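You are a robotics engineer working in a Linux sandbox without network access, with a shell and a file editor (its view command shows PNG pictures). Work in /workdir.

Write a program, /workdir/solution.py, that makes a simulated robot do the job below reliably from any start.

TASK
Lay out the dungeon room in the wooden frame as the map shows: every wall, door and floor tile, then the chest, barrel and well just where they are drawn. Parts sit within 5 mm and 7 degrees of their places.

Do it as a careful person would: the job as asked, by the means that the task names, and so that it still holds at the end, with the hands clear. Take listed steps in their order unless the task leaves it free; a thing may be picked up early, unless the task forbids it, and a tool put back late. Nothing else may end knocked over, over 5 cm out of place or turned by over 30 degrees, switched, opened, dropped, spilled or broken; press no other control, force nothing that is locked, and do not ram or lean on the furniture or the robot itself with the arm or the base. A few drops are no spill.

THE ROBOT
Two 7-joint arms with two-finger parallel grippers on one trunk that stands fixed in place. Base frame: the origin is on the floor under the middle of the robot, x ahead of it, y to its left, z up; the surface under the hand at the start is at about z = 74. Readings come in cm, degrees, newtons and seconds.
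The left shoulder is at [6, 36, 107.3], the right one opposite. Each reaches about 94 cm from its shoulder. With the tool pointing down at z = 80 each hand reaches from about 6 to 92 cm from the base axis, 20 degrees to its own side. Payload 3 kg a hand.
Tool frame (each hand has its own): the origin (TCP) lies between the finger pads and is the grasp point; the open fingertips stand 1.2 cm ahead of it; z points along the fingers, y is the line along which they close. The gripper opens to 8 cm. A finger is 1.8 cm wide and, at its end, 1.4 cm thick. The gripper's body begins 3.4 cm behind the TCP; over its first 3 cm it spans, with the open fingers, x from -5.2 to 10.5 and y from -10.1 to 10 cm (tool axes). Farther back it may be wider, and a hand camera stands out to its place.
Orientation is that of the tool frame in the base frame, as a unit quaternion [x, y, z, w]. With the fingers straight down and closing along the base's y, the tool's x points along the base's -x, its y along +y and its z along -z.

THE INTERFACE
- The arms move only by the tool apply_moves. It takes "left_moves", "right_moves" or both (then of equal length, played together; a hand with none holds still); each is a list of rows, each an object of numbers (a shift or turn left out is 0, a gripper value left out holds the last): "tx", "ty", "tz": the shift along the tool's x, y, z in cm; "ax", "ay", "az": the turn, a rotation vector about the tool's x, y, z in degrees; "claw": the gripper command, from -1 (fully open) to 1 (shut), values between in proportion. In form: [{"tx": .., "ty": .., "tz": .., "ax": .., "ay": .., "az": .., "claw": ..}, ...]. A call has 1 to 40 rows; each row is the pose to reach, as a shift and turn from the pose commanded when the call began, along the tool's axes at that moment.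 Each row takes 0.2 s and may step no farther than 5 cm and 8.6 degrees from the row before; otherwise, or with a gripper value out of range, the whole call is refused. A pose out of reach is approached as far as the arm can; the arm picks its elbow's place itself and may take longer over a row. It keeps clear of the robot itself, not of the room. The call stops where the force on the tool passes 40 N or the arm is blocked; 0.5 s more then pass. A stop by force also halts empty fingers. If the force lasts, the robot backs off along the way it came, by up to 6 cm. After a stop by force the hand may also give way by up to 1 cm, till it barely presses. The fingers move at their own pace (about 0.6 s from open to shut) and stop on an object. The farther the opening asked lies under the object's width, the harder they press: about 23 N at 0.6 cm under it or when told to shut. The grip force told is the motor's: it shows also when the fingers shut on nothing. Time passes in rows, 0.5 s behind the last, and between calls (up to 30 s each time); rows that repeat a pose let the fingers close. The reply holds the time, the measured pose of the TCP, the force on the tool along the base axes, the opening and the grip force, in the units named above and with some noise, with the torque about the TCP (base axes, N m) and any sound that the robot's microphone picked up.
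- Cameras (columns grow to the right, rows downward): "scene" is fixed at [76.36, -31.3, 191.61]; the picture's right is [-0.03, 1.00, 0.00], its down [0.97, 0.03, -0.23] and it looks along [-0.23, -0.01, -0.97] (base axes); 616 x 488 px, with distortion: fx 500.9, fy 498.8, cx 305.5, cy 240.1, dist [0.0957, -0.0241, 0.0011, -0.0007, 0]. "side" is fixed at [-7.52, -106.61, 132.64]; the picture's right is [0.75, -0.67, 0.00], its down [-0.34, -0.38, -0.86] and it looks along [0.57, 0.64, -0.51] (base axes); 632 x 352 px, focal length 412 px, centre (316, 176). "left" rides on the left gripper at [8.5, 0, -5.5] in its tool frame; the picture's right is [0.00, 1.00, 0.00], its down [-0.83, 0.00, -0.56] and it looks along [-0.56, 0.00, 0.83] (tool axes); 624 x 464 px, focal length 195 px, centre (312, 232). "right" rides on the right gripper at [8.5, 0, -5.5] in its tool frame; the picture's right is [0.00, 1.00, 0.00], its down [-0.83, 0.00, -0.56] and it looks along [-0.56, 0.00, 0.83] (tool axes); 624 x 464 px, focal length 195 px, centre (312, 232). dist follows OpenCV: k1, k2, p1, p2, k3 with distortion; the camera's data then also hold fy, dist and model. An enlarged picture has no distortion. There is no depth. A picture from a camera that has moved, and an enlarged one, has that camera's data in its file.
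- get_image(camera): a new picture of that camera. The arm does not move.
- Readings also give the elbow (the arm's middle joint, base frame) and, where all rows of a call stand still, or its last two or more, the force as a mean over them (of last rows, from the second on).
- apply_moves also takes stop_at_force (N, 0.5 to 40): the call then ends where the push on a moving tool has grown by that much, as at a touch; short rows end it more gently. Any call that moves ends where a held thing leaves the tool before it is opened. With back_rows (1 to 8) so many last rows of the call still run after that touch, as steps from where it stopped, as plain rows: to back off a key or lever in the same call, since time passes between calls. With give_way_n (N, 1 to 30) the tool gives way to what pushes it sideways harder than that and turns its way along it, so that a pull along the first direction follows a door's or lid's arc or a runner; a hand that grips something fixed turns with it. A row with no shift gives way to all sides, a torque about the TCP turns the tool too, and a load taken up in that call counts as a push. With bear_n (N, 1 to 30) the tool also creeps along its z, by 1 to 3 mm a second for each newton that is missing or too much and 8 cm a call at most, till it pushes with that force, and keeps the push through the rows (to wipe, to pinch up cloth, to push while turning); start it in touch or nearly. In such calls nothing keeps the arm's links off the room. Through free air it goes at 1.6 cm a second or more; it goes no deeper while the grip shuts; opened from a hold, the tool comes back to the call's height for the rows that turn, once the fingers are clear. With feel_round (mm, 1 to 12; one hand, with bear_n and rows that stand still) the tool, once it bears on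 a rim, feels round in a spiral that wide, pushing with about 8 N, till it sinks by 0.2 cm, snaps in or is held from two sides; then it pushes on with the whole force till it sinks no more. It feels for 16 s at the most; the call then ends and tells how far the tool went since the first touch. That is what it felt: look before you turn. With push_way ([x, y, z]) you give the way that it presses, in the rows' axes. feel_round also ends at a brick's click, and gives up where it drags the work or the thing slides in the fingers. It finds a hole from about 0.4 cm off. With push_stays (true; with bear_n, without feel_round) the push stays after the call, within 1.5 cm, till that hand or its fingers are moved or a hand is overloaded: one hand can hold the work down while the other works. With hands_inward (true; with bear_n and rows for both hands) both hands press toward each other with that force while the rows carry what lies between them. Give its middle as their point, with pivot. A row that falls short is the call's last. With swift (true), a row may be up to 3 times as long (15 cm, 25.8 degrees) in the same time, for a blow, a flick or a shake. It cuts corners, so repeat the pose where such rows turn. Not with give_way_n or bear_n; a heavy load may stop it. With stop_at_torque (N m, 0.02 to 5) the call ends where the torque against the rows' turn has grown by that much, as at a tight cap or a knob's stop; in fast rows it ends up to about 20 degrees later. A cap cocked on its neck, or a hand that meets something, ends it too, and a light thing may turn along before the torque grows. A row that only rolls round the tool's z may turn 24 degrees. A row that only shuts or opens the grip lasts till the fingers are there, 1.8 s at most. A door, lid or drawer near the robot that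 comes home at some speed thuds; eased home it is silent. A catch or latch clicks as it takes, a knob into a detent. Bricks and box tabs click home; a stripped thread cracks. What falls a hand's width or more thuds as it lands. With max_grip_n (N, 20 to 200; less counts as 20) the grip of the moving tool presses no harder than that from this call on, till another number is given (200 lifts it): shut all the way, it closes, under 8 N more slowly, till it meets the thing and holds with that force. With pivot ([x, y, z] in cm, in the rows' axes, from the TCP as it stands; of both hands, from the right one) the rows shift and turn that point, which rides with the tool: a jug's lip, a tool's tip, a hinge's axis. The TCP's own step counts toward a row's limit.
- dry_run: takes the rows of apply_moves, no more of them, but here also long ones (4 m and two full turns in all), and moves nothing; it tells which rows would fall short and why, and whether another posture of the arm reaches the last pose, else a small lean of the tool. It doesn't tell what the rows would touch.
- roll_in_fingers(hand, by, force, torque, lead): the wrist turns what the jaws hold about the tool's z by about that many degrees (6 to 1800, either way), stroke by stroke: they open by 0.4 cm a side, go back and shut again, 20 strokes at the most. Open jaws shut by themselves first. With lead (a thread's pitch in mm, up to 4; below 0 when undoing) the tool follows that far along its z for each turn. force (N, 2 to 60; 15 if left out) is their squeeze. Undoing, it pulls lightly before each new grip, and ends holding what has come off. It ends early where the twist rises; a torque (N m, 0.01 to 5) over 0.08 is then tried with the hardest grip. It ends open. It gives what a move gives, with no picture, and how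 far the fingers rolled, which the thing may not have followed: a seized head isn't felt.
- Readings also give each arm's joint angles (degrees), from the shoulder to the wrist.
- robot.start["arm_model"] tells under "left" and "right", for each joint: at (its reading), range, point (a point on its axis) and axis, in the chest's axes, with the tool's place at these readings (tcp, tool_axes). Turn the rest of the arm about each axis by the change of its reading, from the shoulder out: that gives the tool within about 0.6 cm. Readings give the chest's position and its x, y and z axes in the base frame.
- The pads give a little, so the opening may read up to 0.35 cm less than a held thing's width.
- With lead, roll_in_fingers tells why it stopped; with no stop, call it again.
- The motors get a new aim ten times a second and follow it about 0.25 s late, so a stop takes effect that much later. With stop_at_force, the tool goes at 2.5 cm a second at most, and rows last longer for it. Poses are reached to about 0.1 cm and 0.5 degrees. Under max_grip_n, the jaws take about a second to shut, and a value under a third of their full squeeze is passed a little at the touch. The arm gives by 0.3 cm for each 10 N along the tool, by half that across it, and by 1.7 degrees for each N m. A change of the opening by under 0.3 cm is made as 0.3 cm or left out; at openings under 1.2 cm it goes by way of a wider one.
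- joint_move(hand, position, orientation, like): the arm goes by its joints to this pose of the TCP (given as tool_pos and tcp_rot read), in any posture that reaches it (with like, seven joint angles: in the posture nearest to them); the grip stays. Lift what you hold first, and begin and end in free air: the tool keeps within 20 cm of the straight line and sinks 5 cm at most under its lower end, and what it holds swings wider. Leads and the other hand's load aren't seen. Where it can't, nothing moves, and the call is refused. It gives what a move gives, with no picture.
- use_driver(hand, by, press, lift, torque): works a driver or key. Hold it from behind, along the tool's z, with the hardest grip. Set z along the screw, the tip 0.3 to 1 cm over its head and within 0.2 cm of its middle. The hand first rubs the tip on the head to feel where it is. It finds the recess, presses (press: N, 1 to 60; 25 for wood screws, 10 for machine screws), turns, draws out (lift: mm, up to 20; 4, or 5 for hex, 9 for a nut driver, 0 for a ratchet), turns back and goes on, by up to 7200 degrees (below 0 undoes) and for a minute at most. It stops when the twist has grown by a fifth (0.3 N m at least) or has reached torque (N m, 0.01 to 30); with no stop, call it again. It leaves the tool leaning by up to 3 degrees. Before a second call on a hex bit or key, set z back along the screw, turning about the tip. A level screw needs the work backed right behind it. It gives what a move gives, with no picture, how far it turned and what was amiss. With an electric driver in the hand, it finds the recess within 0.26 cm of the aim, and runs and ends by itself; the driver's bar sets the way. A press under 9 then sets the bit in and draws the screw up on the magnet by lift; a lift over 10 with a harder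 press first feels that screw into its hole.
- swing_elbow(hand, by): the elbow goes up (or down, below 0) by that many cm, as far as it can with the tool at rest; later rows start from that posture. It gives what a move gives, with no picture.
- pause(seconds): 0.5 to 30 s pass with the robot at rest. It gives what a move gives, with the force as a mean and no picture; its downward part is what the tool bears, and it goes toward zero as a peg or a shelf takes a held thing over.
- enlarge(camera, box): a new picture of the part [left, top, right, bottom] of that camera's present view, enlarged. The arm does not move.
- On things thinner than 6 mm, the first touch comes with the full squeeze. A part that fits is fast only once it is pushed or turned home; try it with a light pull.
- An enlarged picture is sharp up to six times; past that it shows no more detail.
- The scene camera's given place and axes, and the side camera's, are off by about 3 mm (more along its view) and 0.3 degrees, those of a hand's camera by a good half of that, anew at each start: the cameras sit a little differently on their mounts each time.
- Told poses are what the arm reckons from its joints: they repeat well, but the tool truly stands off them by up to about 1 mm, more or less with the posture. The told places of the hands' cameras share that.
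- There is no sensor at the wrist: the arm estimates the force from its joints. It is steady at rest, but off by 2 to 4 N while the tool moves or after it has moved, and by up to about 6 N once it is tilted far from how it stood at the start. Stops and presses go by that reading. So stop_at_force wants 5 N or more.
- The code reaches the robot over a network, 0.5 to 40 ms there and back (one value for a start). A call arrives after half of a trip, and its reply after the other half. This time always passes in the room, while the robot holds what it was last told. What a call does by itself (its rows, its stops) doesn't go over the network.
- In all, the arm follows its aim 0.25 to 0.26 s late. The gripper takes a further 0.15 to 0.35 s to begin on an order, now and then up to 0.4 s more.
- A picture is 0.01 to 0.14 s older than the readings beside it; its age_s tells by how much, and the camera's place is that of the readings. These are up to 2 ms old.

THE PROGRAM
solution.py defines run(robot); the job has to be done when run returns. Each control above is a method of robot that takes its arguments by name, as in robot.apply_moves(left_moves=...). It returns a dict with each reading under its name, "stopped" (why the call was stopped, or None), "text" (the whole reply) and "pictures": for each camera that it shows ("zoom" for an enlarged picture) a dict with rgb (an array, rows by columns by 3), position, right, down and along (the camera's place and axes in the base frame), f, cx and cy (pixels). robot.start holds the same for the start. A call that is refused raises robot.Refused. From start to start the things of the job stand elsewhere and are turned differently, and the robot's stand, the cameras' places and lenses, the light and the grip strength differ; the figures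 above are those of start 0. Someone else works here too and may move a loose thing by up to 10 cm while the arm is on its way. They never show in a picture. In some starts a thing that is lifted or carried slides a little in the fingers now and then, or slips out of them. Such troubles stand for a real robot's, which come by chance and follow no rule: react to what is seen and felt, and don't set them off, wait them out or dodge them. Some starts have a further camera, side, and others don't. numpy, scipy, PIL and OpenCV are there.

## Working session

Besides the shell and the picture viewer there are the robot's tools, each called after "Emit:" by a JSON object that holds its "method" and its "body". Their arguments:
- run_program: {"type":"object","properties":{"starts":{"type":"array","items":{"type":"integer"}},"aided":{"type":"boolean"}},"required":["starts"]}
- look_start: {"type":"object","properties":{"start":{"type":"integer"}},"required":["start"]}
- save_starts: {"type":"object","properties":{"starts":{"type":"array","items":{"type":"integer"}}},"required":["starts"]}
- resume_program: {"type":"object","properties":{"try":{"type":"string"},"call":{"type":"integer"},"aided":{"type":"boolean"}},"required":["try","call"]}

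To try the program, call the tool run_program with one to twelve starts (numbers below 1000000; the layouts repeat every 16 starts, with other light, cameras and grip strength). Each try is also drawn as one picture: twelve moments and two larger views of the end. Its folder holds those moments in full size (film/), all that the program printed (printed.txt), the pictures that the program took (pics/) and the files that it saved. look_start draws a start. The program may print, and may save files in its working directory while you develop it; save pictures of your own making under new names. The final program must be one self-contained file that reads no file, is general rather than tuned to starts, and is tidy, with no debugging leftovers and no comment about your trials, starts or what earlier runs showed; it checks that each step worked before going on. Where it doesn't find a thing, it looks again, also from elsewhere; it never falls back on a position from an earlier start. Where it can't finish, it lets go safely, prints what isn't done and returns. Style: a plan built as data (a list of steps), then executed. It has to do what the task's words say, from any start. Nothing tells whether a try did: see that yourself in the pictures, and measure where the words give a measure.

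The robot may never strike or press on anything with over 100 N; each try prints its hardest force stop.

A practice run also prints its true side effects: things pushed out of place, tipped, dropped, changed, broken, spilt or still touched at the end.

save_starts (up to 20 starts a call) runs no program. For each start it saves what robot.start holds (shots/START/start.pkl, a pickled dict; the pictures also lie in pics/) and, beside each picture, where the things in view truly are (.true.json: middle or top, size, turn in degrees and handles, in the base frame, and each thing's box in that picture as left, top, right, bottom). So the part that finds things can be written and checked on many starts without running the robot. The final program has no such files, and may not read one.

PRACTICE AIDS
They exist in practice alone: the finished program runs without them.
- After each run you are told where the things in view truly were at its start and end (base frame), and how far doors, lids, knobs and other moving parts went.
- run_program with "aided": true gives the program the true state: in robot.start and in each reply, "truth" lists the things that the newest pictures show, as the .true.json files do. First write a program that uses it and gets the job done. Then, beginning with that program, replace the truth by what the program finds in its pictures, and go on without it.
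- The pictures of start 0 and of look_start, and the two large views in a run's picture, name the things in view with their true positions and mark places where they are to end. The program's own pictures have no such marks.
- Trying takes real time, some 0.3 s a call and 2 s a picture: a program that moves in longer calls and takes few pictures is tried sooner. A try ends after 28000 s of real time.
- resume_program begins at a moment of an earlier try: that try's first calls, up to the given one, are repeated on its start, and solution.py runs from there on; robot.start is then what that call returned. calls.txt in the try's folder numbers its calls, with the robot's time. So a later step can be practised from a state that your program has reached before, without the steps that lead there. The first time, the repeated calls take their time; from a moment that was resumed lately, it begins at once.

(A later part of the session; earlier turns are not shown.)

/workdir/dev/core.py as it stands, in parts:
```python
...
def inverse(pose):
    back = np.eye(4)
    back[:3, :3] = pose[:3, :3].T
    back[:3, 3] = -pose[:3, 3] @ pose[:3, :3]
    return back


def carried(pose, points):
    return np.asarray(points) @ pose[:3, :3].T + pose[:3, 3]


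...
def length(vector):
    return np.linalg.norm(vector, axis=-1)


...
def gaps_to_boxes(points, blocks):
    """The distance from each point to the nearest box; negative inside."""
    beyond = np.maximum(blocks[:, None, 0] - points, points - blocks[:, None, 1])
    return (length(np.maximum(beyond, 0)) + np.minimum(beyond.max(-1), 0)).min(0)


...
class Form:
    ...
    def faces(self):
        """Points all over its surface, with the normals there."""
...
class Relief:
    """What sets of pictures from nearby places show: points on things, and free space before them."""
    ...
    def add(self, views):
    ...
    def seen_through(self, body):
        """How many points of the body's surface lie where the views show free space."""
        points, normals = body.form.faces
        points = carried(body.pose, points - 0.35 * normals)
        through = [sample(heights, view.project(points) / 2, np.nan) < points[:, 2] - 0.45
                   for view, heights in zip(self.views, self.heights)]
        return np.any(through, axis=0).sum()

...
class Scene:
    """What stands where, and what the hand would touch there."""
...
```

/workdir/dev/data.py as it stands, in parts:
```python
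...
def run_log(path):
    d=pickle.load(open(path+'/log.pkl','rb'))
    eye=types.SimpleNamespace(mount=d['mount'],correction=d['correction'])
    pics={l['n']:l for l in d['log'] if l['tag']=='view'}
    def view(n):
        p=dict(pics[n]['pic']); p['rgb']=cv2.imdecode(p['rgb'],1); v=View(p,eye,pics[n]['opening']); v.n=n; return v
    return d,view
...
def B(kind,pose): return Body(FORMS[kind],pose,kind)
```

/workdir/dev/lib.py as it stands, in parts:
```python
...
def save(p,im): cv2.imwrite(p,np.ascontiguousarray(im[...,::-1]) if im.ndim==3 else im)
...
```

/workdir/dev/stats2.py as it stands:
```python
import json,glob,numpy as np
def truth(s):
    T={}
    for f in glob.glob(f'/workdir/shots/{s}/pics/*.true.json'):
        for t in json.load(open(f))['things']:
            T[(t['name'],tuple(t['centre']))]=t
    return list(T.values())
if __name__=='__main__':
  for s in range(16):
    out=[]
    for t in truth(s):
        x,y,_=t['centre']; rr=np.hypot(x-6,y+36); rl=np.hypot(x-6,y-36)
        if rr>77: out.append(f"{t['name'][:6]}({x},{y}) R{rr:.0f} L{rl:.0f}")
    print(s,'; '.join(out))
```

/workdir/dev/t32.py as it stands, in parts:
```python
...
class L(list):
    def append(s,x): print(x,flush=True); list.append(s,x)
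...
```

View /workdir/runs/015_start0/film.png

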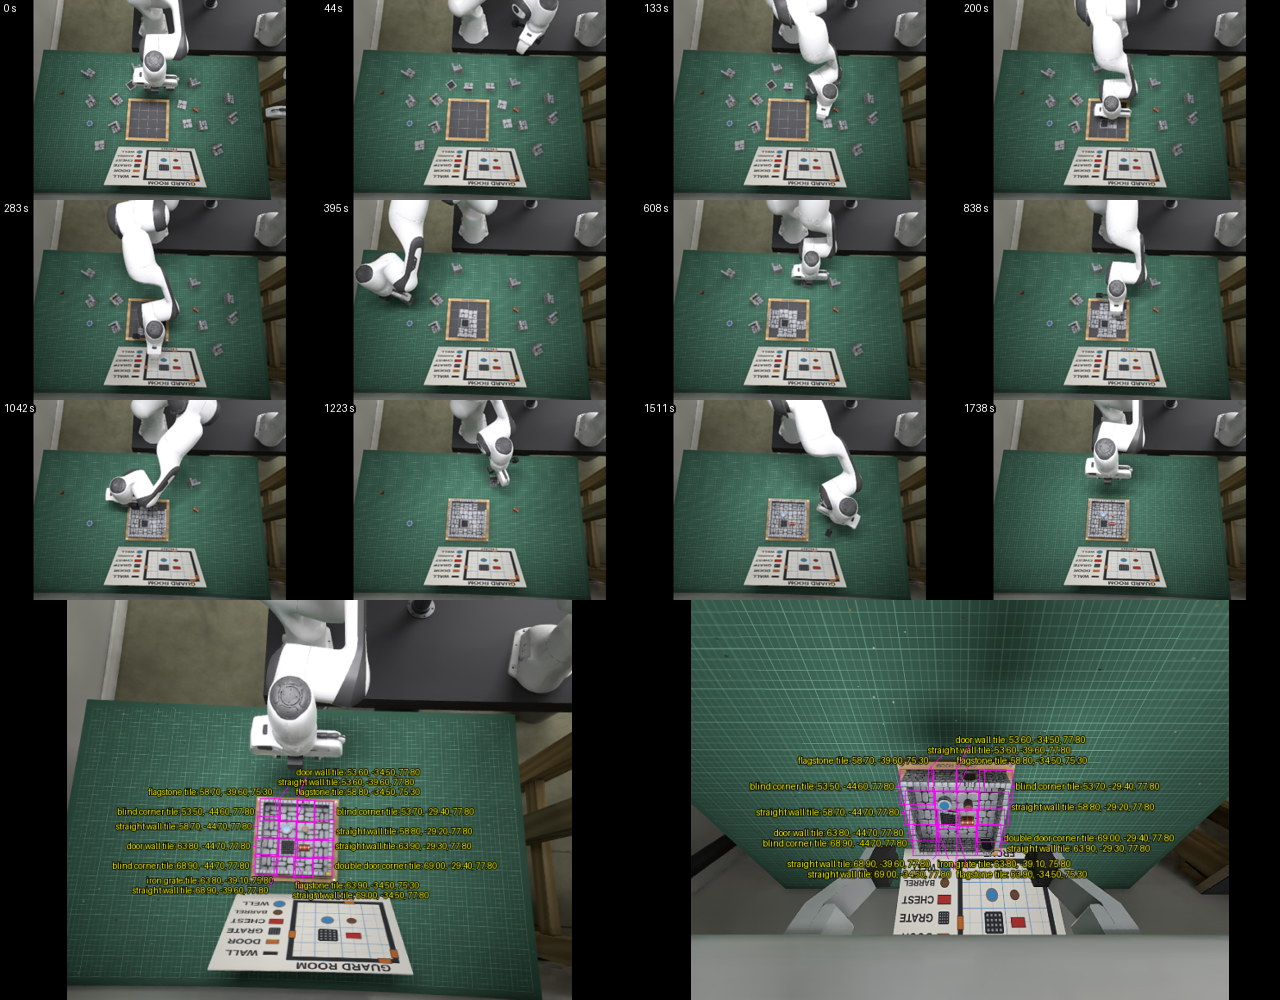

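```bash
cd /workdir; cat dev/sheet.py dev/data.py; python dev/sheet.py 015 107 111 115 3; grep -n "grate" runs/012_start0/log.txt | cut -c1-220 | head -20; ls runs/015_start0 runs/015_start0/film
```

```text
from data import *
d,view=run_log(glob.glob('runs/'+sys.argv[1]+'*')[0])
ims=[drawn(view(int(n)),[],1.2) for n in sys.argv[2:]]
lib.save('dev/o.png',lib.sheet(ims,3,0.8 if len(ims)>6 else 1))
import sys,glob,pickle,types
sys.path.insert(0,'/workdir/dev')
import numpy as np
np.set_printoptions(suppress=True,linewidth=200)
import lib
from stats2 import truth
src=''.join(open(f).read() for f in sorted(glob.glob('/workdir/src/*.py')))
open('/workdir/dev/core.py','w').write(src)
from core import *
def load(path):
    d=pickle.load(open(path+'/log.pkl','rb'))
    eye=types.SimpleNamespace(mount=d['mount'],correction=d['correction'])
    V={}
    for l in d['log']: V.setdefault(l['tag'],[]).append(View(l['pic'],eye,l['opening']))
    return d,V
RUNS={int(p.split('start')[-1]):p for p in sorted(glob.glob('/workdir/runs/00[56]_*'))}
KIND={'flagstone tile':'flagstone','iron grate tile':'grate','straight wall tile':'wall','door wall tile':'door','blind corner tile':'corner','double door corner tile':'door corner'}
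def run_log(path):
    d=pickle.load(open(path+'/log.pkl','rb'))
    eye=types.SimpleNamespace(mount=d['mount'],correction=d['correction'])
    pics={l['n']:l for l in d['log'] if l['tag']=='view'}
    def view(n):
        p=dict(pics[n]['pic']); p['rgb']=cv2.imdecode(p['rgb'],1); v=View(p,eye,pics[n]['opening']); v.n=n; return v
    return d,view
def drawn(v,bodies=(),gain=1.3,cols=((255,255,0),(255,0,255),(0,255,255))):
    im=(v.rgb*gain*(.6+.4*v.clear[...,None])).clip(0,255).astype(np.uint8)
    for k,b in enumerate(bodies): cv2.drawContours(im,cv2.findContours(v.cover(b.solids),1,1)[0],-1,cols[k%len(cols)],1)
    cv2.putText(im,str(getattr(v,'n','')),(4,24),0,.8,(255,255,0),2)
    return im
def B(kind,pose): return Body(FORMS[kind],pose,kind)
2:[81 p22] recognise 19s 19 corner(38.4,-10.8,-161) corner(30.6,-44.7,-159) door corner(50.7,-55.3,133) wall(41.1,-24.9,-88) wall?(34.4,-72.9,-122) wall(41.6,-37.5,-91) wall(63.4,-5.9,-167) door(52.0,-70.2,39) flagstone(
3:[107 p23] recognise 16s 19 corner(38.4,-10.8,-161) corner(30.6,-44.7,-159) wall(34.4,-73.0,-122) wall(41.1,-24.9,-88) door corner(50.7,-55.3,133) wall(41.6,-37.5,-91) wall(63.4,-5.9,-167) flagstone(51.6,-17.4,-11) grat
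14:[148 p28] STEP #2 the grate at (2.5, -2.5)
15:[148 p28]  MOVE grate (40.8,-47.9,74.0 y40 t0) hand [ -0.  -0. -50.] -> (63.7,-39.5,74.9 y-0 t0) [ -0.   0. -90.] w5.08 c0.0 s0,0 way0.6 
runs/015_start0:
calls.txt
film
film.png
log.pkl
log.txt
pics
printed.txt
solution.py

runs/015_start0/film:
00_0s.png
01_44s.png
02_133s.png
03_200s.png
04_283s.png
05_395s.png
06_608s.png
07_838s.png
08_1042s.png
09_1223s.png
10_1511s.png
11_1738s.png
```

View /workdir/dev/o.png

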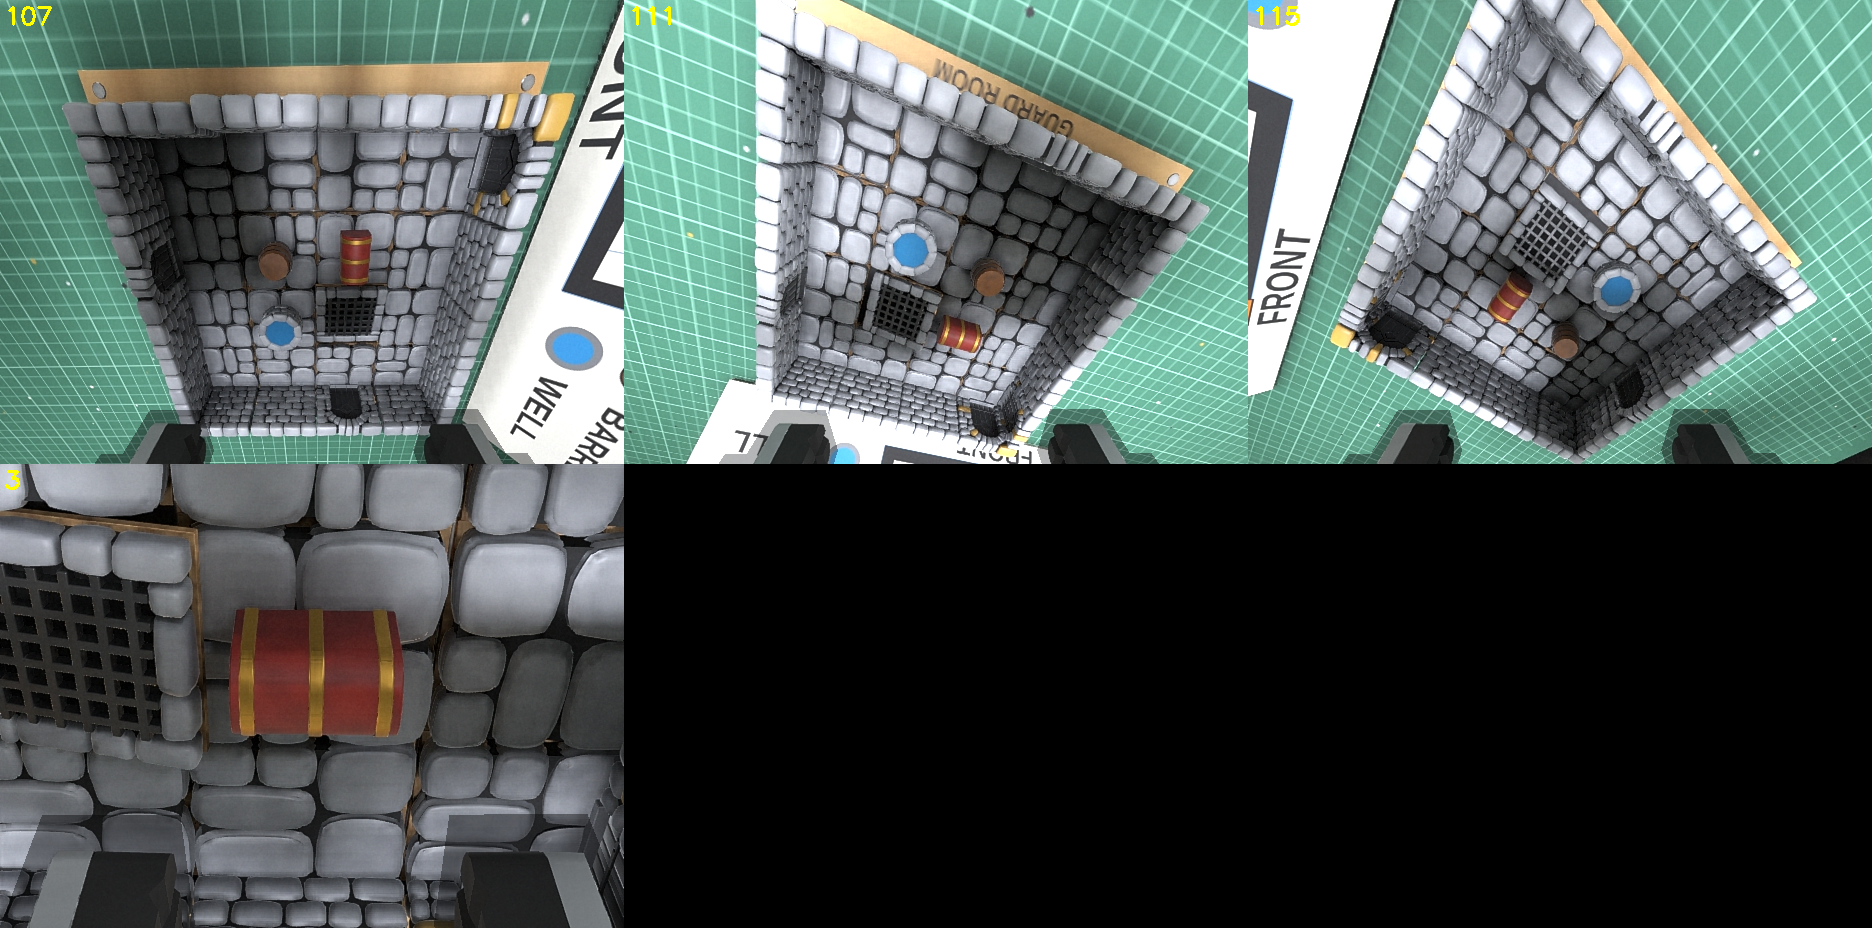

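```bash
cd /workdir; grep -n -E "STEP|STOP|seat|TROUBLE" runs/012_start0/log.txt | cut -c1-170 | head -150
```

```text
1:[25 p7] STEP #0 finding the pieces
4:[107 p23] STEP #1 the flagstone at (2.5, 2.5)
11:[144 p27]   seat True [-0.01  0.17 -0.03  0.27 -0.09  0.34] [-0.5, 1.3, -0.4]
14:[148 p28] STEP #2 the grate at (2.5, -2.5)
21:[169 p32]   seat False [ 0.02 -0.76 -0.5  -2.81 -0.11 -0.28] [0.5, 0.4, 2.2]
24:[177 p34]   seat True [ 0.17 -0.09  0.08 -0.43  0.19  0.12] [-2.1, 0.4, 2.4]
27:[181 p35] STEP #3 the flagstone at (-2.5, 2.5)
35:[200 p39]   seat True [ 0.04  0.01  0.03 -0.07  0.17  0.23] [-0.4, 2.6, 0.6]
38:[204 p40] STEP #4 the flagstone at (-2.5, -2.5)
45:[227 p44]   seat True [-0.09 -0.04 -0.06  0.04  0.07 -0.25] [-2.5, 1.1, -1.3]
48:[231 p45] STEP #5 pushing the flagstone at (-2.5, -2.5) home
50:[243 p47] STEP #6 keeping the chest in reach
51:[243 p47] STEP #7 keeping the barrel in reach
53:[243 p47] STEP #8 keeping the well in reach
55:[243 p47] STEP #9 the wall at (7.6, -2.5)
62:[267 p51]   seat True [-0.14 -0.06 -0.11 -0.1  -0.3  -0.19] [-1.7, 3.1, -1.5]
65:[270 p52] STEP #10 the wall at (7.6, 2.5)
72:[289 p56]   seat True [-0.09  0.02 -0.06  0.14  0.67 -0.21] [-1.3, 1.3, -2.6]
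75:[292 p57] STEP #11 the door at (2.5, -7.6)
81:[314 p60]   STOP stopped in row 22 (right hand): the force on the tool changed by as much as was asked; the commanded pose now  [ 63.76 -46.29  80.21] [-2.0, 1.0, 0.1]
83:[314 p61]   seat False [-0.14 -0.07  0.55  0.1   0.6  -0.07] [-2.0, 1.0, 0.1]
85:[323 p62]   STOP stopped in row 20 (right hand): the force on the tool changed by as much as was asked; the commanded pose now  [ 63.75 -46.22  80.18] [-0.7, 1.2, 1.7]
87:[323 p63]   seat False [-0.3   0.11  0.58  1.05  1.52 -0.06] [-0.7, 1.2, 1.7]
89:[332 p64]   STOP stopped in row 19 (right hand): the force on the tool changed by as much as was asked; the commanded pose now  [ 63.44 -45.53  80.33] [-0.3, -1.3, -0.
91:[332 p65]   seat False [-0.23 -0.26  1.04  3.07  2.59  0.05] [-0.3, -1.3, -0.3]
93:[338 p66]   STOP stopped in row 5 (right hand): the force on the tool changed by as much as was asked; the commanded pose now l [ 65.2  -47.42  81.15] [-2.7, -0.8, 2.0
95:[338 p67]   seat False [-1.95  1.9   2.28  5.02 -3.45 -0.1 ] [-2.7, -0.8, 2.0]
96:[341 p67] TROUBLE the door does not go down [ 65.65 -46.56  77.18]
97:[341 p67] STEP #12 recovering
98:[347 p67]   STOP stopped in row 3 (right hand): the force on the tool changed by as much as was asked; the commanded pose now l [ 50.05 -73.79  79.18] [-0.5, -1.4, -0.
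101:[349 p68] TROUBLE the door is not where it was seen [ 50.91 -73.68  75.72]
102:[349 p68] STEP #13 recovering
105:[376 p80] STEP #14 recovering
108:[410 p92] STEP #15 the door at (2.5, -7.6)
115:[437 p96]   seat True [ 0.06 -0.    0.05  0.07 -0.27  0.47] [0.0, 3.1, 1.4]
118:[440 p97] STEP #16 the wall at (-2.5, -7.6)
125:[460 p101]   seat True [-0.08  0.02  0.04  0.05  0.07  0.25] [-1.4, 0.4, 0.1]
128:[463 p102] STEP #17 the wall at (2.5, 7.6)
135:[484 p106]   seat True [ 0.02  0.1  -0.06  0.43 -0.12 -0.22] [0.2, 0.2, -1.6]
138:[487 p107] STEP #18 the wall at (-2.5, 7.6)
146:[510 p111]   seat True [-0.08  0.02 -0.07 -0.33  1.21  0.34] [0.0, 1.9, -3.7]
149:[513 p112] STEP #19 picking up what fell
153:[527 p112]   STOP stopped in row 9 (right hand): the force on the tool changed by as much as was asked; the commanded pose now l [ 37.75 -24.84  79.24] [-1.0, 1.3, -2
156:[529 p113] STEP #20 the wall at (-2.5, 7.6)
164:[545 p117]   seat False [-0.31  0.04 -0.28  0.32  2.99  0.01] [-0.8, 2.1, -0.6]
167:[555 p119]   seat True [-0.03  0.21  0.03  0.17 -0.41  0.24] [-0.8, 0.7, -2.8]
170:[558 p120] STEP #21 picking up what fell
173:[563 p120]   STOP stopped in row 3 (right hand): the force on the tool changed by as much as was asked; the commanded pose now l [ 58.96 -26.81  82.49] [-0.8, 1.0, 1.
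175:[564 p120] TROUBLE the wall was not between the fingers [ 58.97 -28.01  76.68]
176:[564 p120] STEP #22 recovering
179:[589 p132] STEP #23 picking up what fell
183:[610 p132]   STOP stopped in row 10 (right hand): the force on the tool changed by as much as was asked; the commanded pose now  [ 37.78 -25.75  77.4 ] [-1.3, 1.7, 0.
186:[613 p133] STEP #24 the wall at (-2.5, 7.6)
193:[628 p137]   seat True [-0.03 -0.   -0.09  0.04  0.23  0.24] [-0.2, 1.4, -0.2]
196:[632 p138] STEP #25 the wall at (-7.6, -2.5)
203:[654 p142]   seat False [-0.18 -0.05 -0.31  0.12  1.93 -0.06] [-0.8, 1.8, -1.5]
206:[664 p144]   seat False [-0.11  0.17 -0.22  0.26  0.36  0.04] [0.9, 1.3, -3.1]
209:[673 p146]   seat False [-0.23 -0.1  -0.42  0.14  3.52  0.3 ] [-0.8, 2.3, -1.3]
212:[683 p148]   seat True [-0.02  0.01 -0.09 -0.22  0.13  0.2 ] [-0.1, 0.9, -2.6]
215:[686 p149] STEP #26 picking up what fell
218:[691 p149]   STOP stopped in row 3 (right hand): the force on the tool changed by as much as was asked; the commanded pose now l [ 51.02 -38.57  82.48] [-0.2, 0.8, -0
220:[692 p149] TROUBLE the wall was not between the fingers [ 52.15 -38.56  76.12]
221:[692 p149] STEP #27 recovering
224:[716 p161] STEP #28 picking up what fell
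227:[738 p161]   STOP stopped in row 9 (right hand): the force on the tool changed by as much as was asked; the commanded pose now l [ 37.76 -29.08  77.43] [-1.2, 0.0, -1
230:[740 p162] STEP #29 the wall at (-7.6, -2.5)
235:[752 p164]   STOP stopped in row 12 (right hand): the held thing left the tool; the commanded pose is now the measured one [ 50.41 -41.3   82.82] [-1.0, 0.0, -0.4] 0.
236:[752 p164] TROUBLE the wall slipped out of the fingers [ 51.21 -41.34  79.22]
237:[752 p164] STEP #30 recovering
240:[778 p176] STEP #31 picking up what fell
244:[795 p176]   STOP stopped in row 10 (right hand): the force on the tool changed by as much as was asked; the commanded pose now  [ 36.66 -30.11  79.01] [-1.9, 0.2, -0
247:[798 p177] STEP #32 the wall at (-7.6, -2.5)
254:[820 p181]   seat True [ 0.08 -0.   -0.06  0.07  0.29 -0.33] [0.0, 2.1, 1.5]
257:[823 p182] STEP #33 the door at (-7.6, 2.5)
264:[844 p186]   seat True [ 0.05 -0.07  0.1  -0.27 -0.76 -0.31] [-1.7, 1.5, 2.6]
267:[850 p187] STEP #34 the corner at (7.6, -7.6)
273:[874 p190]   STOP stopped in row 20 (right hand): the force on the tool changed by as much as was asked; the commanded pose now  [ 70.78 -44.28  80.86] [-1.2, 1.8, 0.
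275:[874 p191]   seat False [-0.01  0.07  0.79  0.18 -0.21  0.52] [-1.2, 1.8, 0.8]
278:[886 p193]   seat False [-0.14  0.03 -0.26  1.93 -0.16 -0.34] [-0.1, 2.0, 0.3]
289:[898 p195]   seat False [-0.02 -0.09  0.54  0.46 -0.54  0.01] [-2.3, 1.4, 6.0]
292:[909 p197]   seat False [-0.07 -0.06 -0.28  1.68  0.35  0.09] [-0.5, 2.3, -3.1]
293:[915 p197] TROUBLE the corner does not go down [ 70.65 -46.59  76.95]
294:[915 p197] STEP #35 recovering
297:[925 p198] STEP #36 recovering
300:[953 p210] STEP #37 the corner at (7.6, -7.6)
306:[975 p213]   STOP stopped in row 20 (right hand): the force on the tool changed by as much as was asked; the commanded pose now  [ 68.39 -46.6   80.88] [-0.6, 3.0, -2
308:[975 p214]   seat False [ 0.1  -0.    0.83 -0.26 -2.2  -0.15] [-0.6, 3.0, -2.1]
311:[985 p216]   seat True [-0.12  0.09  0.01  0.23 -0.29 -0.01] [-0.8, 1.9, -1.5]
314:[989 p217] STEP #38 the door corner at (7.6, 7.6)
320:[1012 p220]   STOP stopped in row 21 (right hand): the force on the tool changed by as much as was asked; the commanded pose now  [ 68.59 -27.31  80.72] [-1.1, 3.7, -
322:[1012 p221]   seat False [ 0.09 -0.17  0.37 -0.38 -0.31 -0.11] [-1.1, 3.7, -1.8]
325:[1022 p223]   seat True [-0.04  0.01 -0.01  0.94 -0.31 -0.13] [-3.4, -1.2, 4.8]
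328:[1026 p224] STEP #39 the corner at (-7.6, -7.6)
334:[1049 p227]   STOP stopped in row 19 (right hand): the force on the tool changed by as much as was asked; the commanded pose now  [ 54.03 -46.54  80.88] [-0.6, 0.1, -
336:[1049 p228]   seat False [-0.    0.1   0.98 -0.57 -0.15  0.18] [-0.6, 0.1, -2.7]
338:[1059 p229]   STOP stopped in row 20 (right hand): the force on the tool changed by as much as was asked; the commanded pose now  [ 53.97 -46.54  80.02] [0.5, 2.6, -0
340:[1059 p230]   seat True [-0.05  0.19  0.05  0.55  0.03  0.24] [0.5, 2.6, -0.3]
343:[1062 p231] STEP #40 the corner at (-7.6, 7.6)
351:[1084 p235]   seat False [-0.36 -0.05 -0.29 -0.13  3.66  0.12] [0.1, 2.0, -1.4]
354:[1095 p237]   seat False [-1.03  0.1  -0.5   0.1   6.88 -0.05] [-5.9, 2.8, 0.7]
357:[1106 p239]   seat False [-1.02 -0.06 -0.26 -0.05  7.59 -0.07] [-6.9, 2.5, -0.4]
359:[1115 p240]   STOP stopped in row 14 (right hand): the force on the tool changed by as much as was asked; the commanded pose now  [ 52.99 -26.24  83.18] [-2.7, 2.5, -
361:[1115 p241]   seat False [-0.69  0.56  0.88  0.41  0.9   0.12] [-2.7, 2.5, -2.5]
362:[1119 p241] TROUBLE the corner does not go down [ 51.61 -27.29  76.93]
363:[1119 p241] STEP #41 recovering
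372:[1122 p241] TROUBLE the hand fell short [ 39.33 -24.18  83.21]
373:[1122 p241] STEP #42 recovering
376:[1129 p242] TROUBLE the corner is not where it was seen [ 36.16 -22.58  76.15]
377:[1129 p242] STEP #43 recovering
380:[1161 p254] STEP #44 recovering
383:[1198 p266] STEP #45 recovering
386:[1226 p278] STEP #46 the corner at (-7.6, 7.6)
394:[1250 p282]   seat True [-0.    0.01  0.02  0.18 -0.13  0.37] [-2.0, 2.3, -0.4]
397:[1253 p283] STEP #47 the chest at (2.6, 2.6)
404:[1274 p287]   seat True [ 0.03 -0.17  0.13 -4.03 -0.02  0.31] [-0.1, 2.6, 0.6]
407:[1279 p288] TROUBLE the chest is not where it was left [ 63.83 -34.38  76.84]
408:[1279 p288] STEP #48 recovering
411:[1307 p300] STEP #49 picking up what fell
415:[1330 p300] TROUBLE the chest was not between the fingers [ 63.94 -34.1   76.92]
416:[1330 p300] STEP #50 recovering
419:[1364 p312] STEP #51 picking up what fell
422:[1389 p312]   STOP stopped in row 8 (right hand): the force on the tool changed by as much as was asked; the commanded pose now l [ 57.82 -13.38  76.22] [-0.2, -0.8, 
424:[1392 p312] TROUBLE the chest is let go on its edge or side [ 56.96 -13.32  74.97]
425:[1392 p312] STEP #52 recovering
428:[1420 p324] STEP #53 the chest at (2.6, 2.6)
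435:[1447 p328]   seat True [-0.03 -0.03  0.02 -0.88  0.06 -0.43] [-1.4, -0.1, 3.1]
438:[1452 p329] TROUBLE the chest is not where it was left [ 63.68 -34.45  76.84]
439:[1452 p329] STEP #54 recovering
442:[1485 p341] STEP #55 picking up what fell
445:[1510 p341]   STOP stopped in row 9 (right hand): the force on the tool changed by as much as was asked; the commanded pose now l [ 57.15 -13.34  77.21] [0.4, 0.1, -1
448:[1513 p342] STEP #56 the chest at (2.6, 2.6)
454:[1532 p345] TROUBLE the chest has shifted too far in the fingers
455:[1532 p345] STEP #57 recovering
458:[1543 p346] STEP #58 the chest at (2.6, 2.6)
463:[1552 p348]   STOP stopped in row 8 (right hand): the held thing left the tool; the commanded pose is now the measured one [ 60.27 -21.46  82.29] [-0.9, 0.9, -0.9] 0.
464:[1552 p348] TROUBLE the chest slipped out of the fingers [ 60.09 -21.49  81.23]
465:[1552 p348] STEP #59 recovering
468:[1578 p360] STEP #60 picking up what fell
473:[1601 p361] TROUBLE the chest is let go on its edge or side [ 56.96 -13.32  74.83]
474:[1601 p361] STEP #61 recovering
477:[1627 p373] STEP #62 picking up what fell
483:[1652 p375] STEP #63 the chest at (2.6, 2.6)
490:[1672 p379]   seat True [-0.01  0.01  0.    0.12  0.03 -0.01] [-0.6, 1.7, -1.7]
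493:[1677 p380] TROUBLE the chest is not where it was left [ 63.65 -34.43  76.84]
494:[1677 p380] STEP #64 recovering
497:[1705 p392] STEP #65 picking up what fell
500:[1729 p392]   STOP stopped in row 8 (right hand): the force on the tool changed by as much as was asked; the commanded pose now l [ 56.85 -13.25  76.42] [-0.1, 1.5, -
502:[1732 p392] TROUBLE the chest is let go on its edge or side [ 56.96 -13.32  74.83]
503:[1732 p392] STEP #66 recovering
506:[1757 p404] STEP #67 the chest at (2.6, 2.6)
```

```bash
cd /workdir; python dev/sheet.py 012 47 60 61 63 65 67 95 96 97; sed -n 75,117p runs/012_start0/log.txt | cut -c1-230
```

```text
[292 p57] STEP #11 the door at (2.5, -7.6)
[292 p57]  MOVE door (52.0,-70.2,74.0 y39 t0) hand [ 0. -0. 39.] -> (63.6,-44.5,74.9 y180 t0) [  0.   0. 180.] w1.06 c0.0 s0,0 way0.0 
[297 p58]   fit 0.99 moved [-0.02 -0.06 -0.3 ]
[301 p58]   grip 0 -> 1.05 23.1 [0.7, 1.0, -0.6]
[301 p59]   fit 0.99 moved [0.   0.05 0.67]
[308 p60]   skin 0.64 in hand axes [-0.12  0.   -0.24  0.    4.65 -0.  ] at [   4.88   -9.67    2.33    7.     -8.05 -179.5 ]
[314 p60]   STOP stopped in row 22 (right hand): the force on the tool changed by as much as was asked; the commanded pose now  [ 63.76 -46.29  80.21] [-2.0, 1.0, 0.1] 1.05
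[314 p61]   skin 0.44 in hand axes [-0.    0.   -0.13  0.    0.55  0.  ] at [  2.67  -7.52   0.55  -0.94   0.16 179.92]
[314 p61]   seat False [-0.14 -0.07  0.55  0.1   0.6  -0.07] [-2.0, 1.0, 0.1]
[318 p62]   skin 0.40 in hand axes [-0.    0.   -0.12 -0.    0.37  0.  ] at [  4.48  -9.52   2.09  -0.33   7.38 179.8 ]
[323 p62]   STOP stopped in row 20 (right hand): the force on the tool changed by as much as was asked; the commanded pose now  [ 63.75 -46.22  80.18] [-0.7, 1.2, 1.7] 1.05
[323 p63]   skin 0.28 in hand axes [-0.    0.   -0.04  0.    1.16 -0.  ] at [  2.83  -7.7    0.58  -2.39   1.65 179.91]
[323 p63]   seat False [-0.3   0.11  0.58  1.05  1.52 -0.06] [-0.7, 1.2, 1.7]
[327 p64]   skin 0.24 in hand axes [-0.    0.01 -0.21  0.    1.95  0.  ] at [   4.63   -9.49    2.17    2.9    -8.22 -179.62]
[332 p64]   STOP stopped in row 19 (right hand): the force on the tool changed by as much as was asked; the commanded pose now  [ 63.44 -45.53  80.33] [-0.3, -1.3, -0.3] 1.05
[332 p65]   skin 0.22 in hand axes [-0.    0.01 -0.2  -0.    2.45  0.  ] at [   2.76   -7.33    1.04    4.07   -4.83 -179.84]
[332 p65]   seat False [-0.23 -0.26  1.04  3.07  2.59  0.05] [-0.3, -1.3, -0.3]
[336 p66]   skin 0.33 in hand axes [-0.    0.01 -0.54 -0.   13.82  0.  ] at [   5.58   -9.48    2.7    21.15   -7.05 -177.92]
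[338 p66]   STOP stopped in row 5 (right hand): the force on the tool changed by as much as was asked; the commanded pose now l [ 65.2  -47.42  81.15] [-2.7, -0.8, 2.0] 1.05
[338 p67]   skin 0.32 in hand axes [-0.    0.01 -0.1  -0.   -3.49  0.  ] at [  4.48  -9.49   2.28   5.41   7.88 179.65]
[338 p67]   seat False [-1.95  1.9   2.28  5.02 -3.45 -0.1 ] [-2.7, -0.8, 2.0]
[341 p67] TROUBLE the door does not go down [ 65.65 -46.56  77.18]
[341 p67] STEP #12 recovering
[347 p67]   STOP stopped in row 3 (right hand): the force on the tool changed by as much as was asked; the commanded pose now l [ 50.05 -73.79  79.18] [-0.5, -1.4, -0.6] 1.05
[348 p67]   grip 1.86 -> 1.87 0.1 [-0.6, -1.0, -1.6]
[349 p68]   fit 0.25 moved [ 0.94 -0.36  0.4 ]
[349 p68] TROUBLE the door is not where it was seen [ 50.91 -73.68  75.72]
[349 p68] STEP #13 recovering
[376 p80]   through []
[376 p80]  REVISE 4s at [ 65.6 -46.6  77.2] [69, 73, 77] [] lost ['door']
[376 p80] STEP #14 recovering
[410 p92]   through [('door corner', np.float64(0.046))]
[410 p92]  REVISE 5s at [ 50.9 -73.7  75.7] [81, 85, 89] ['door(51.3,-72.9,74.0 y150 t0)->(50.9,-71.8,74.0 y150 t0)'] lost []
[410 p92] STEP #15 the door at (2.5, -7.6)
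[410 p92]  MOVE door (50.9,-71.8,74.0 y150 t0) hand [ -0.  -0. -30.] -> (63.6,-44.5,74.9 y180 t0) [-0. -0. -0.] w1.06 c0.0 s0,0 way0.0 
[422 p93]   fit 0.99 moved [0.06 0.03 0.08]
[426 p93]   grip 0 -> 1.05 23.0 [-0.4, 2.3, 0.5]
[426 p94]   fit 0.99 moved [-0.02 -0.01 -0.41]
[431 p95]   skin 0.88 in hand axes [ 0.08  0.   -0.05  0.   -0.39  0.  ] at [  4.56  -9.56   2.02  -1.01   7.89 179.72]
[437 p96]   skin 0.82 in hand axes [-0.    0.    0.01  0.    0.03  0.  ] at [   2.47   -7.59    0.05   -0.42   -0.11 -179.53]
[437 p96]   seat True [ 0.06 -0.    0.05  0.07 -0.27  0.47] [0.0, 3.1, 1.4]
[438 p96]   grip 1.86 -> 1.87 0.1 [-0.1, 2.0, -1.6]
[440 p97]   skin 0.88 in hand axes [-0.06  0.04 -0.    0.   -0.    0.1 ] at [   2.54   -7.55   -0.     -0.     -0.   -179.63]
```

View /workdir/dev/o.png

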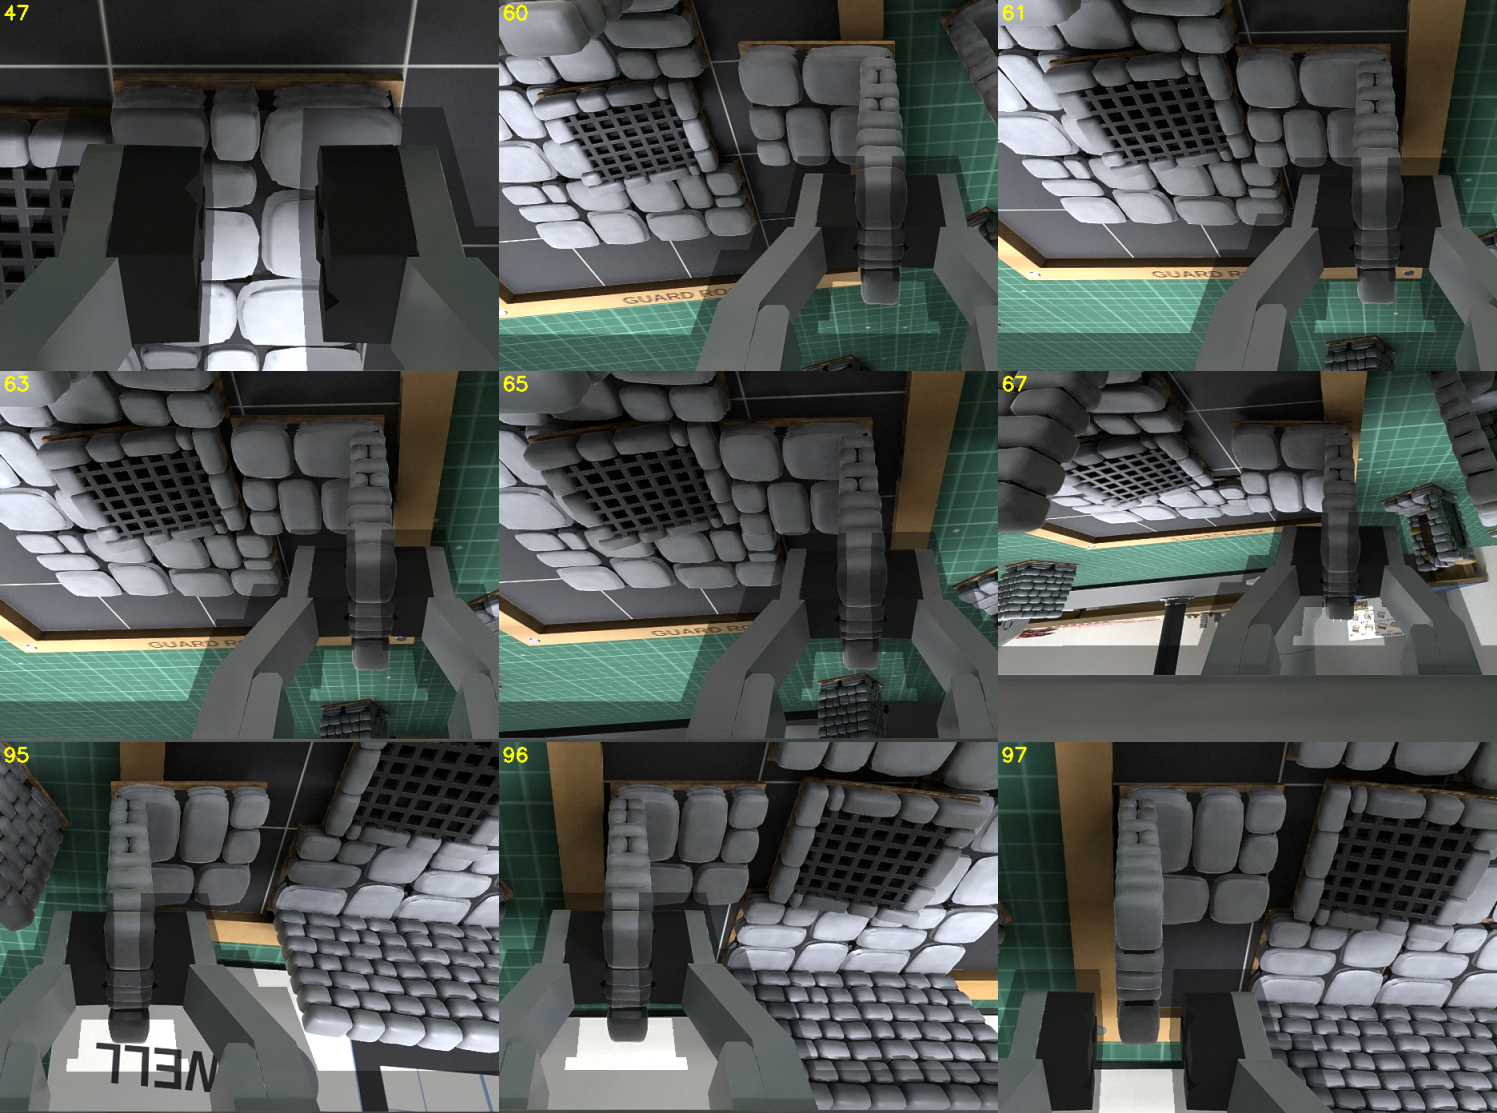

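```bash
cd /workdir; cat > dev/t33.py <<'E'
from data import *
d,view=run_log(glob.glob('runs/'+sys.argv[1]+'*')[0])
revs=[l for l in d['log'] if l['tag']=='revise' and length(l['place']-d['frame'][:3,3])<14]
ims=[]
for l in revs[:int(sys.argv[2])]:
    sc=Scene(d['frame'],d['board']); sc.laid=[B(*p) for p in l['laid']]; sc.loose=[B(*p) for p in l['loose']]
    r=Relief(sc.table)
    for n in l['views']: r.add([view(n+k) for k in range(4)])
    loc=carried(inverse(d['frame']),r.points)
    im=np.zeros((600,600,3),np.uint8)
    for p in loc[np.argsort(loc[:,2])]:
        if p[2]<2.5:
            c=cv2.applyColorMap(np.uint8([[np.clip((p[2]-0.0)/2.0*255,0,255)]]),cv2.COLORMAP_JET)[0,0][::-1]
            cv2.circle(im,(int(300-p[1]*25),int(300-p[0]*25)),3,c.tolist(),-1)
    ims.append(im)
    print(l['views'],len(loc))
    for p in sc.laid:
        q=carried(inverse(p.pose),r.points); m=(abs(q[:,:2]).max(1)<2.3)&(q[:,2]<2.5)
        for b in p.form.blocks[1:]: m&=gaps_to_boxes(q,b[None])>0.5
        q=q[m]
        print('  ',p.kind.ljust(12),carried(inverse(d['frame']),p.place).round(1),len(q),np.percentile(q[:,2],(10,25,50,75,90)).round(2) if len(q) else '', round(r.seen_through(p)/len(p.form.faces[0]),3))
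lib.save('dev/o.png',np.hstack(ims))
E
timeout 500 python dev/t33.py 015 3
```

```text
(no output)
```

View /workdir/dev/o.png

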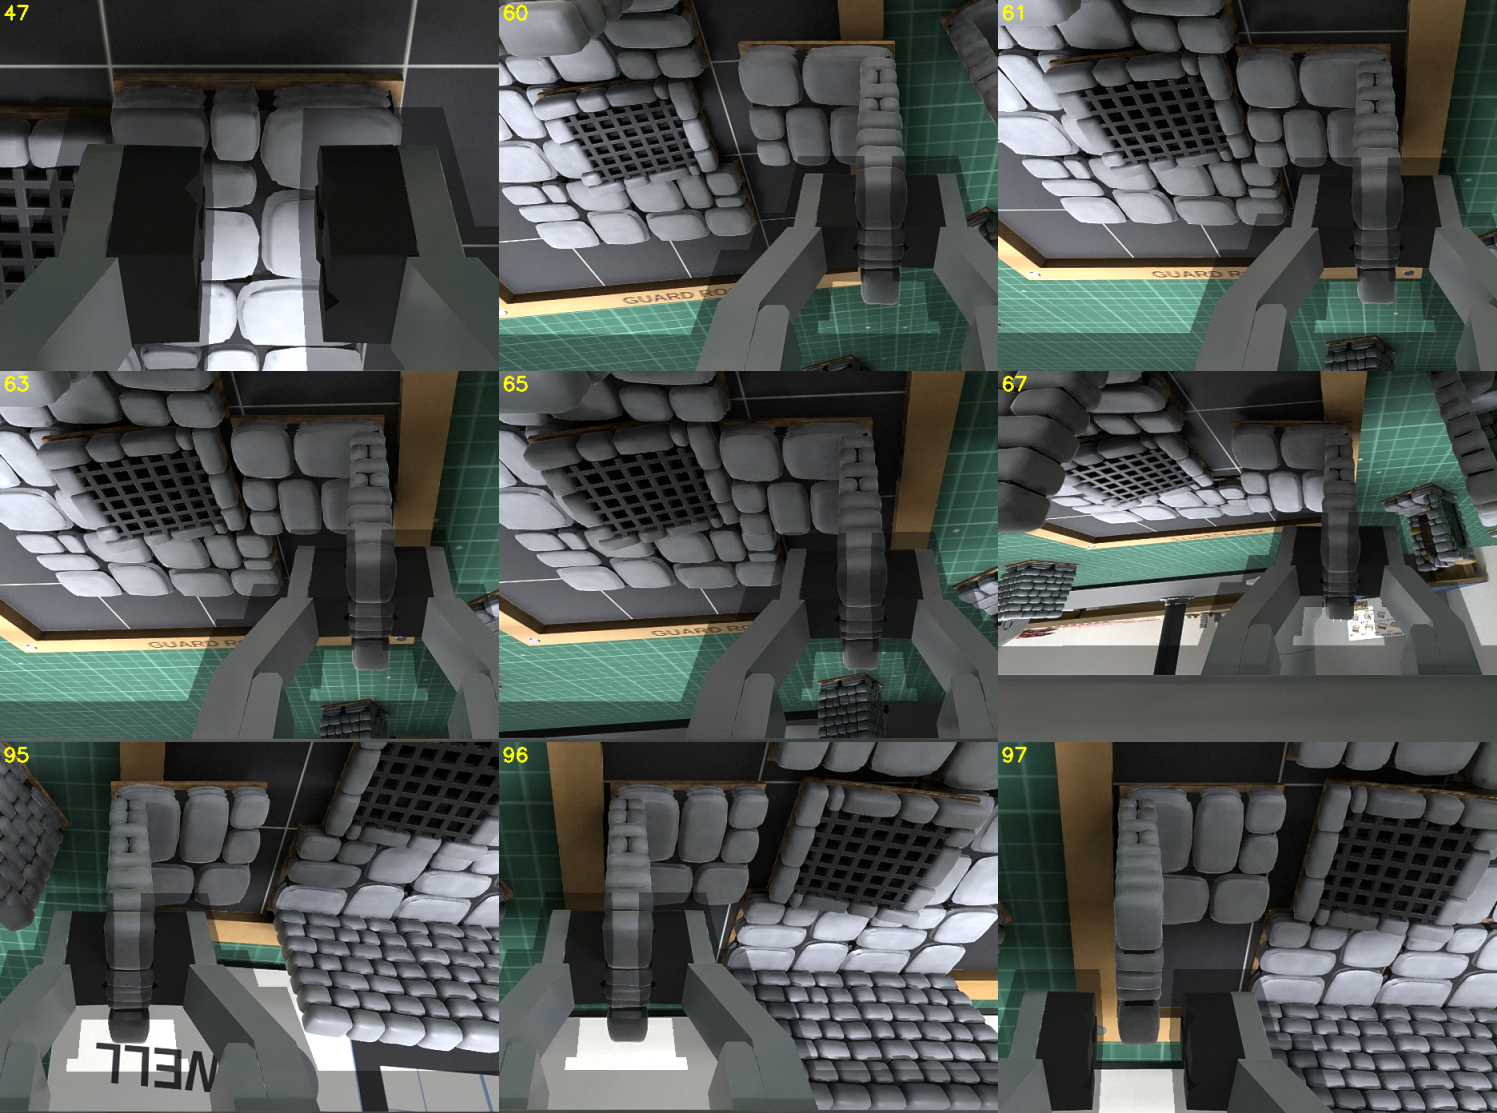

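```bash
cd /workdir; time timeout 100 python -u dev/t33.py 015 1; echo rc $?; free -m; ps aux --sort=-%cpu | head -5
```

```text
rc 124
               total        used        free      shared  buff/cache   available
Mem:            3984         320        3572          13         312        3664
Swap:              0           0           0
USER       PID %CPU %MEM    VSZ   RSS TTY      STAT START   TIME COMMAND
root      4516  0.2  0.0      0     0 ?        I    11:48   0:02 [kdamond.0]
root         1  0.1  0.2  62908 11880 ?        S<Ll 06:58   0:29 /process_api --firecracker-init --addr 0.0.0.0:2024 --max-ws-buffer-size 32768 --block-local-connections --log-vsock-port 5002 --control-vsock-port 5001 --listen-vsock-port 2024 --tcp-readiness-only --auth-required
root        43  0.0  0.0      0     0 ?        SN   06:58   0:12 [khugepaged]
real	1m40.017s
user	1m35.562s
sys	0m5.763s
```

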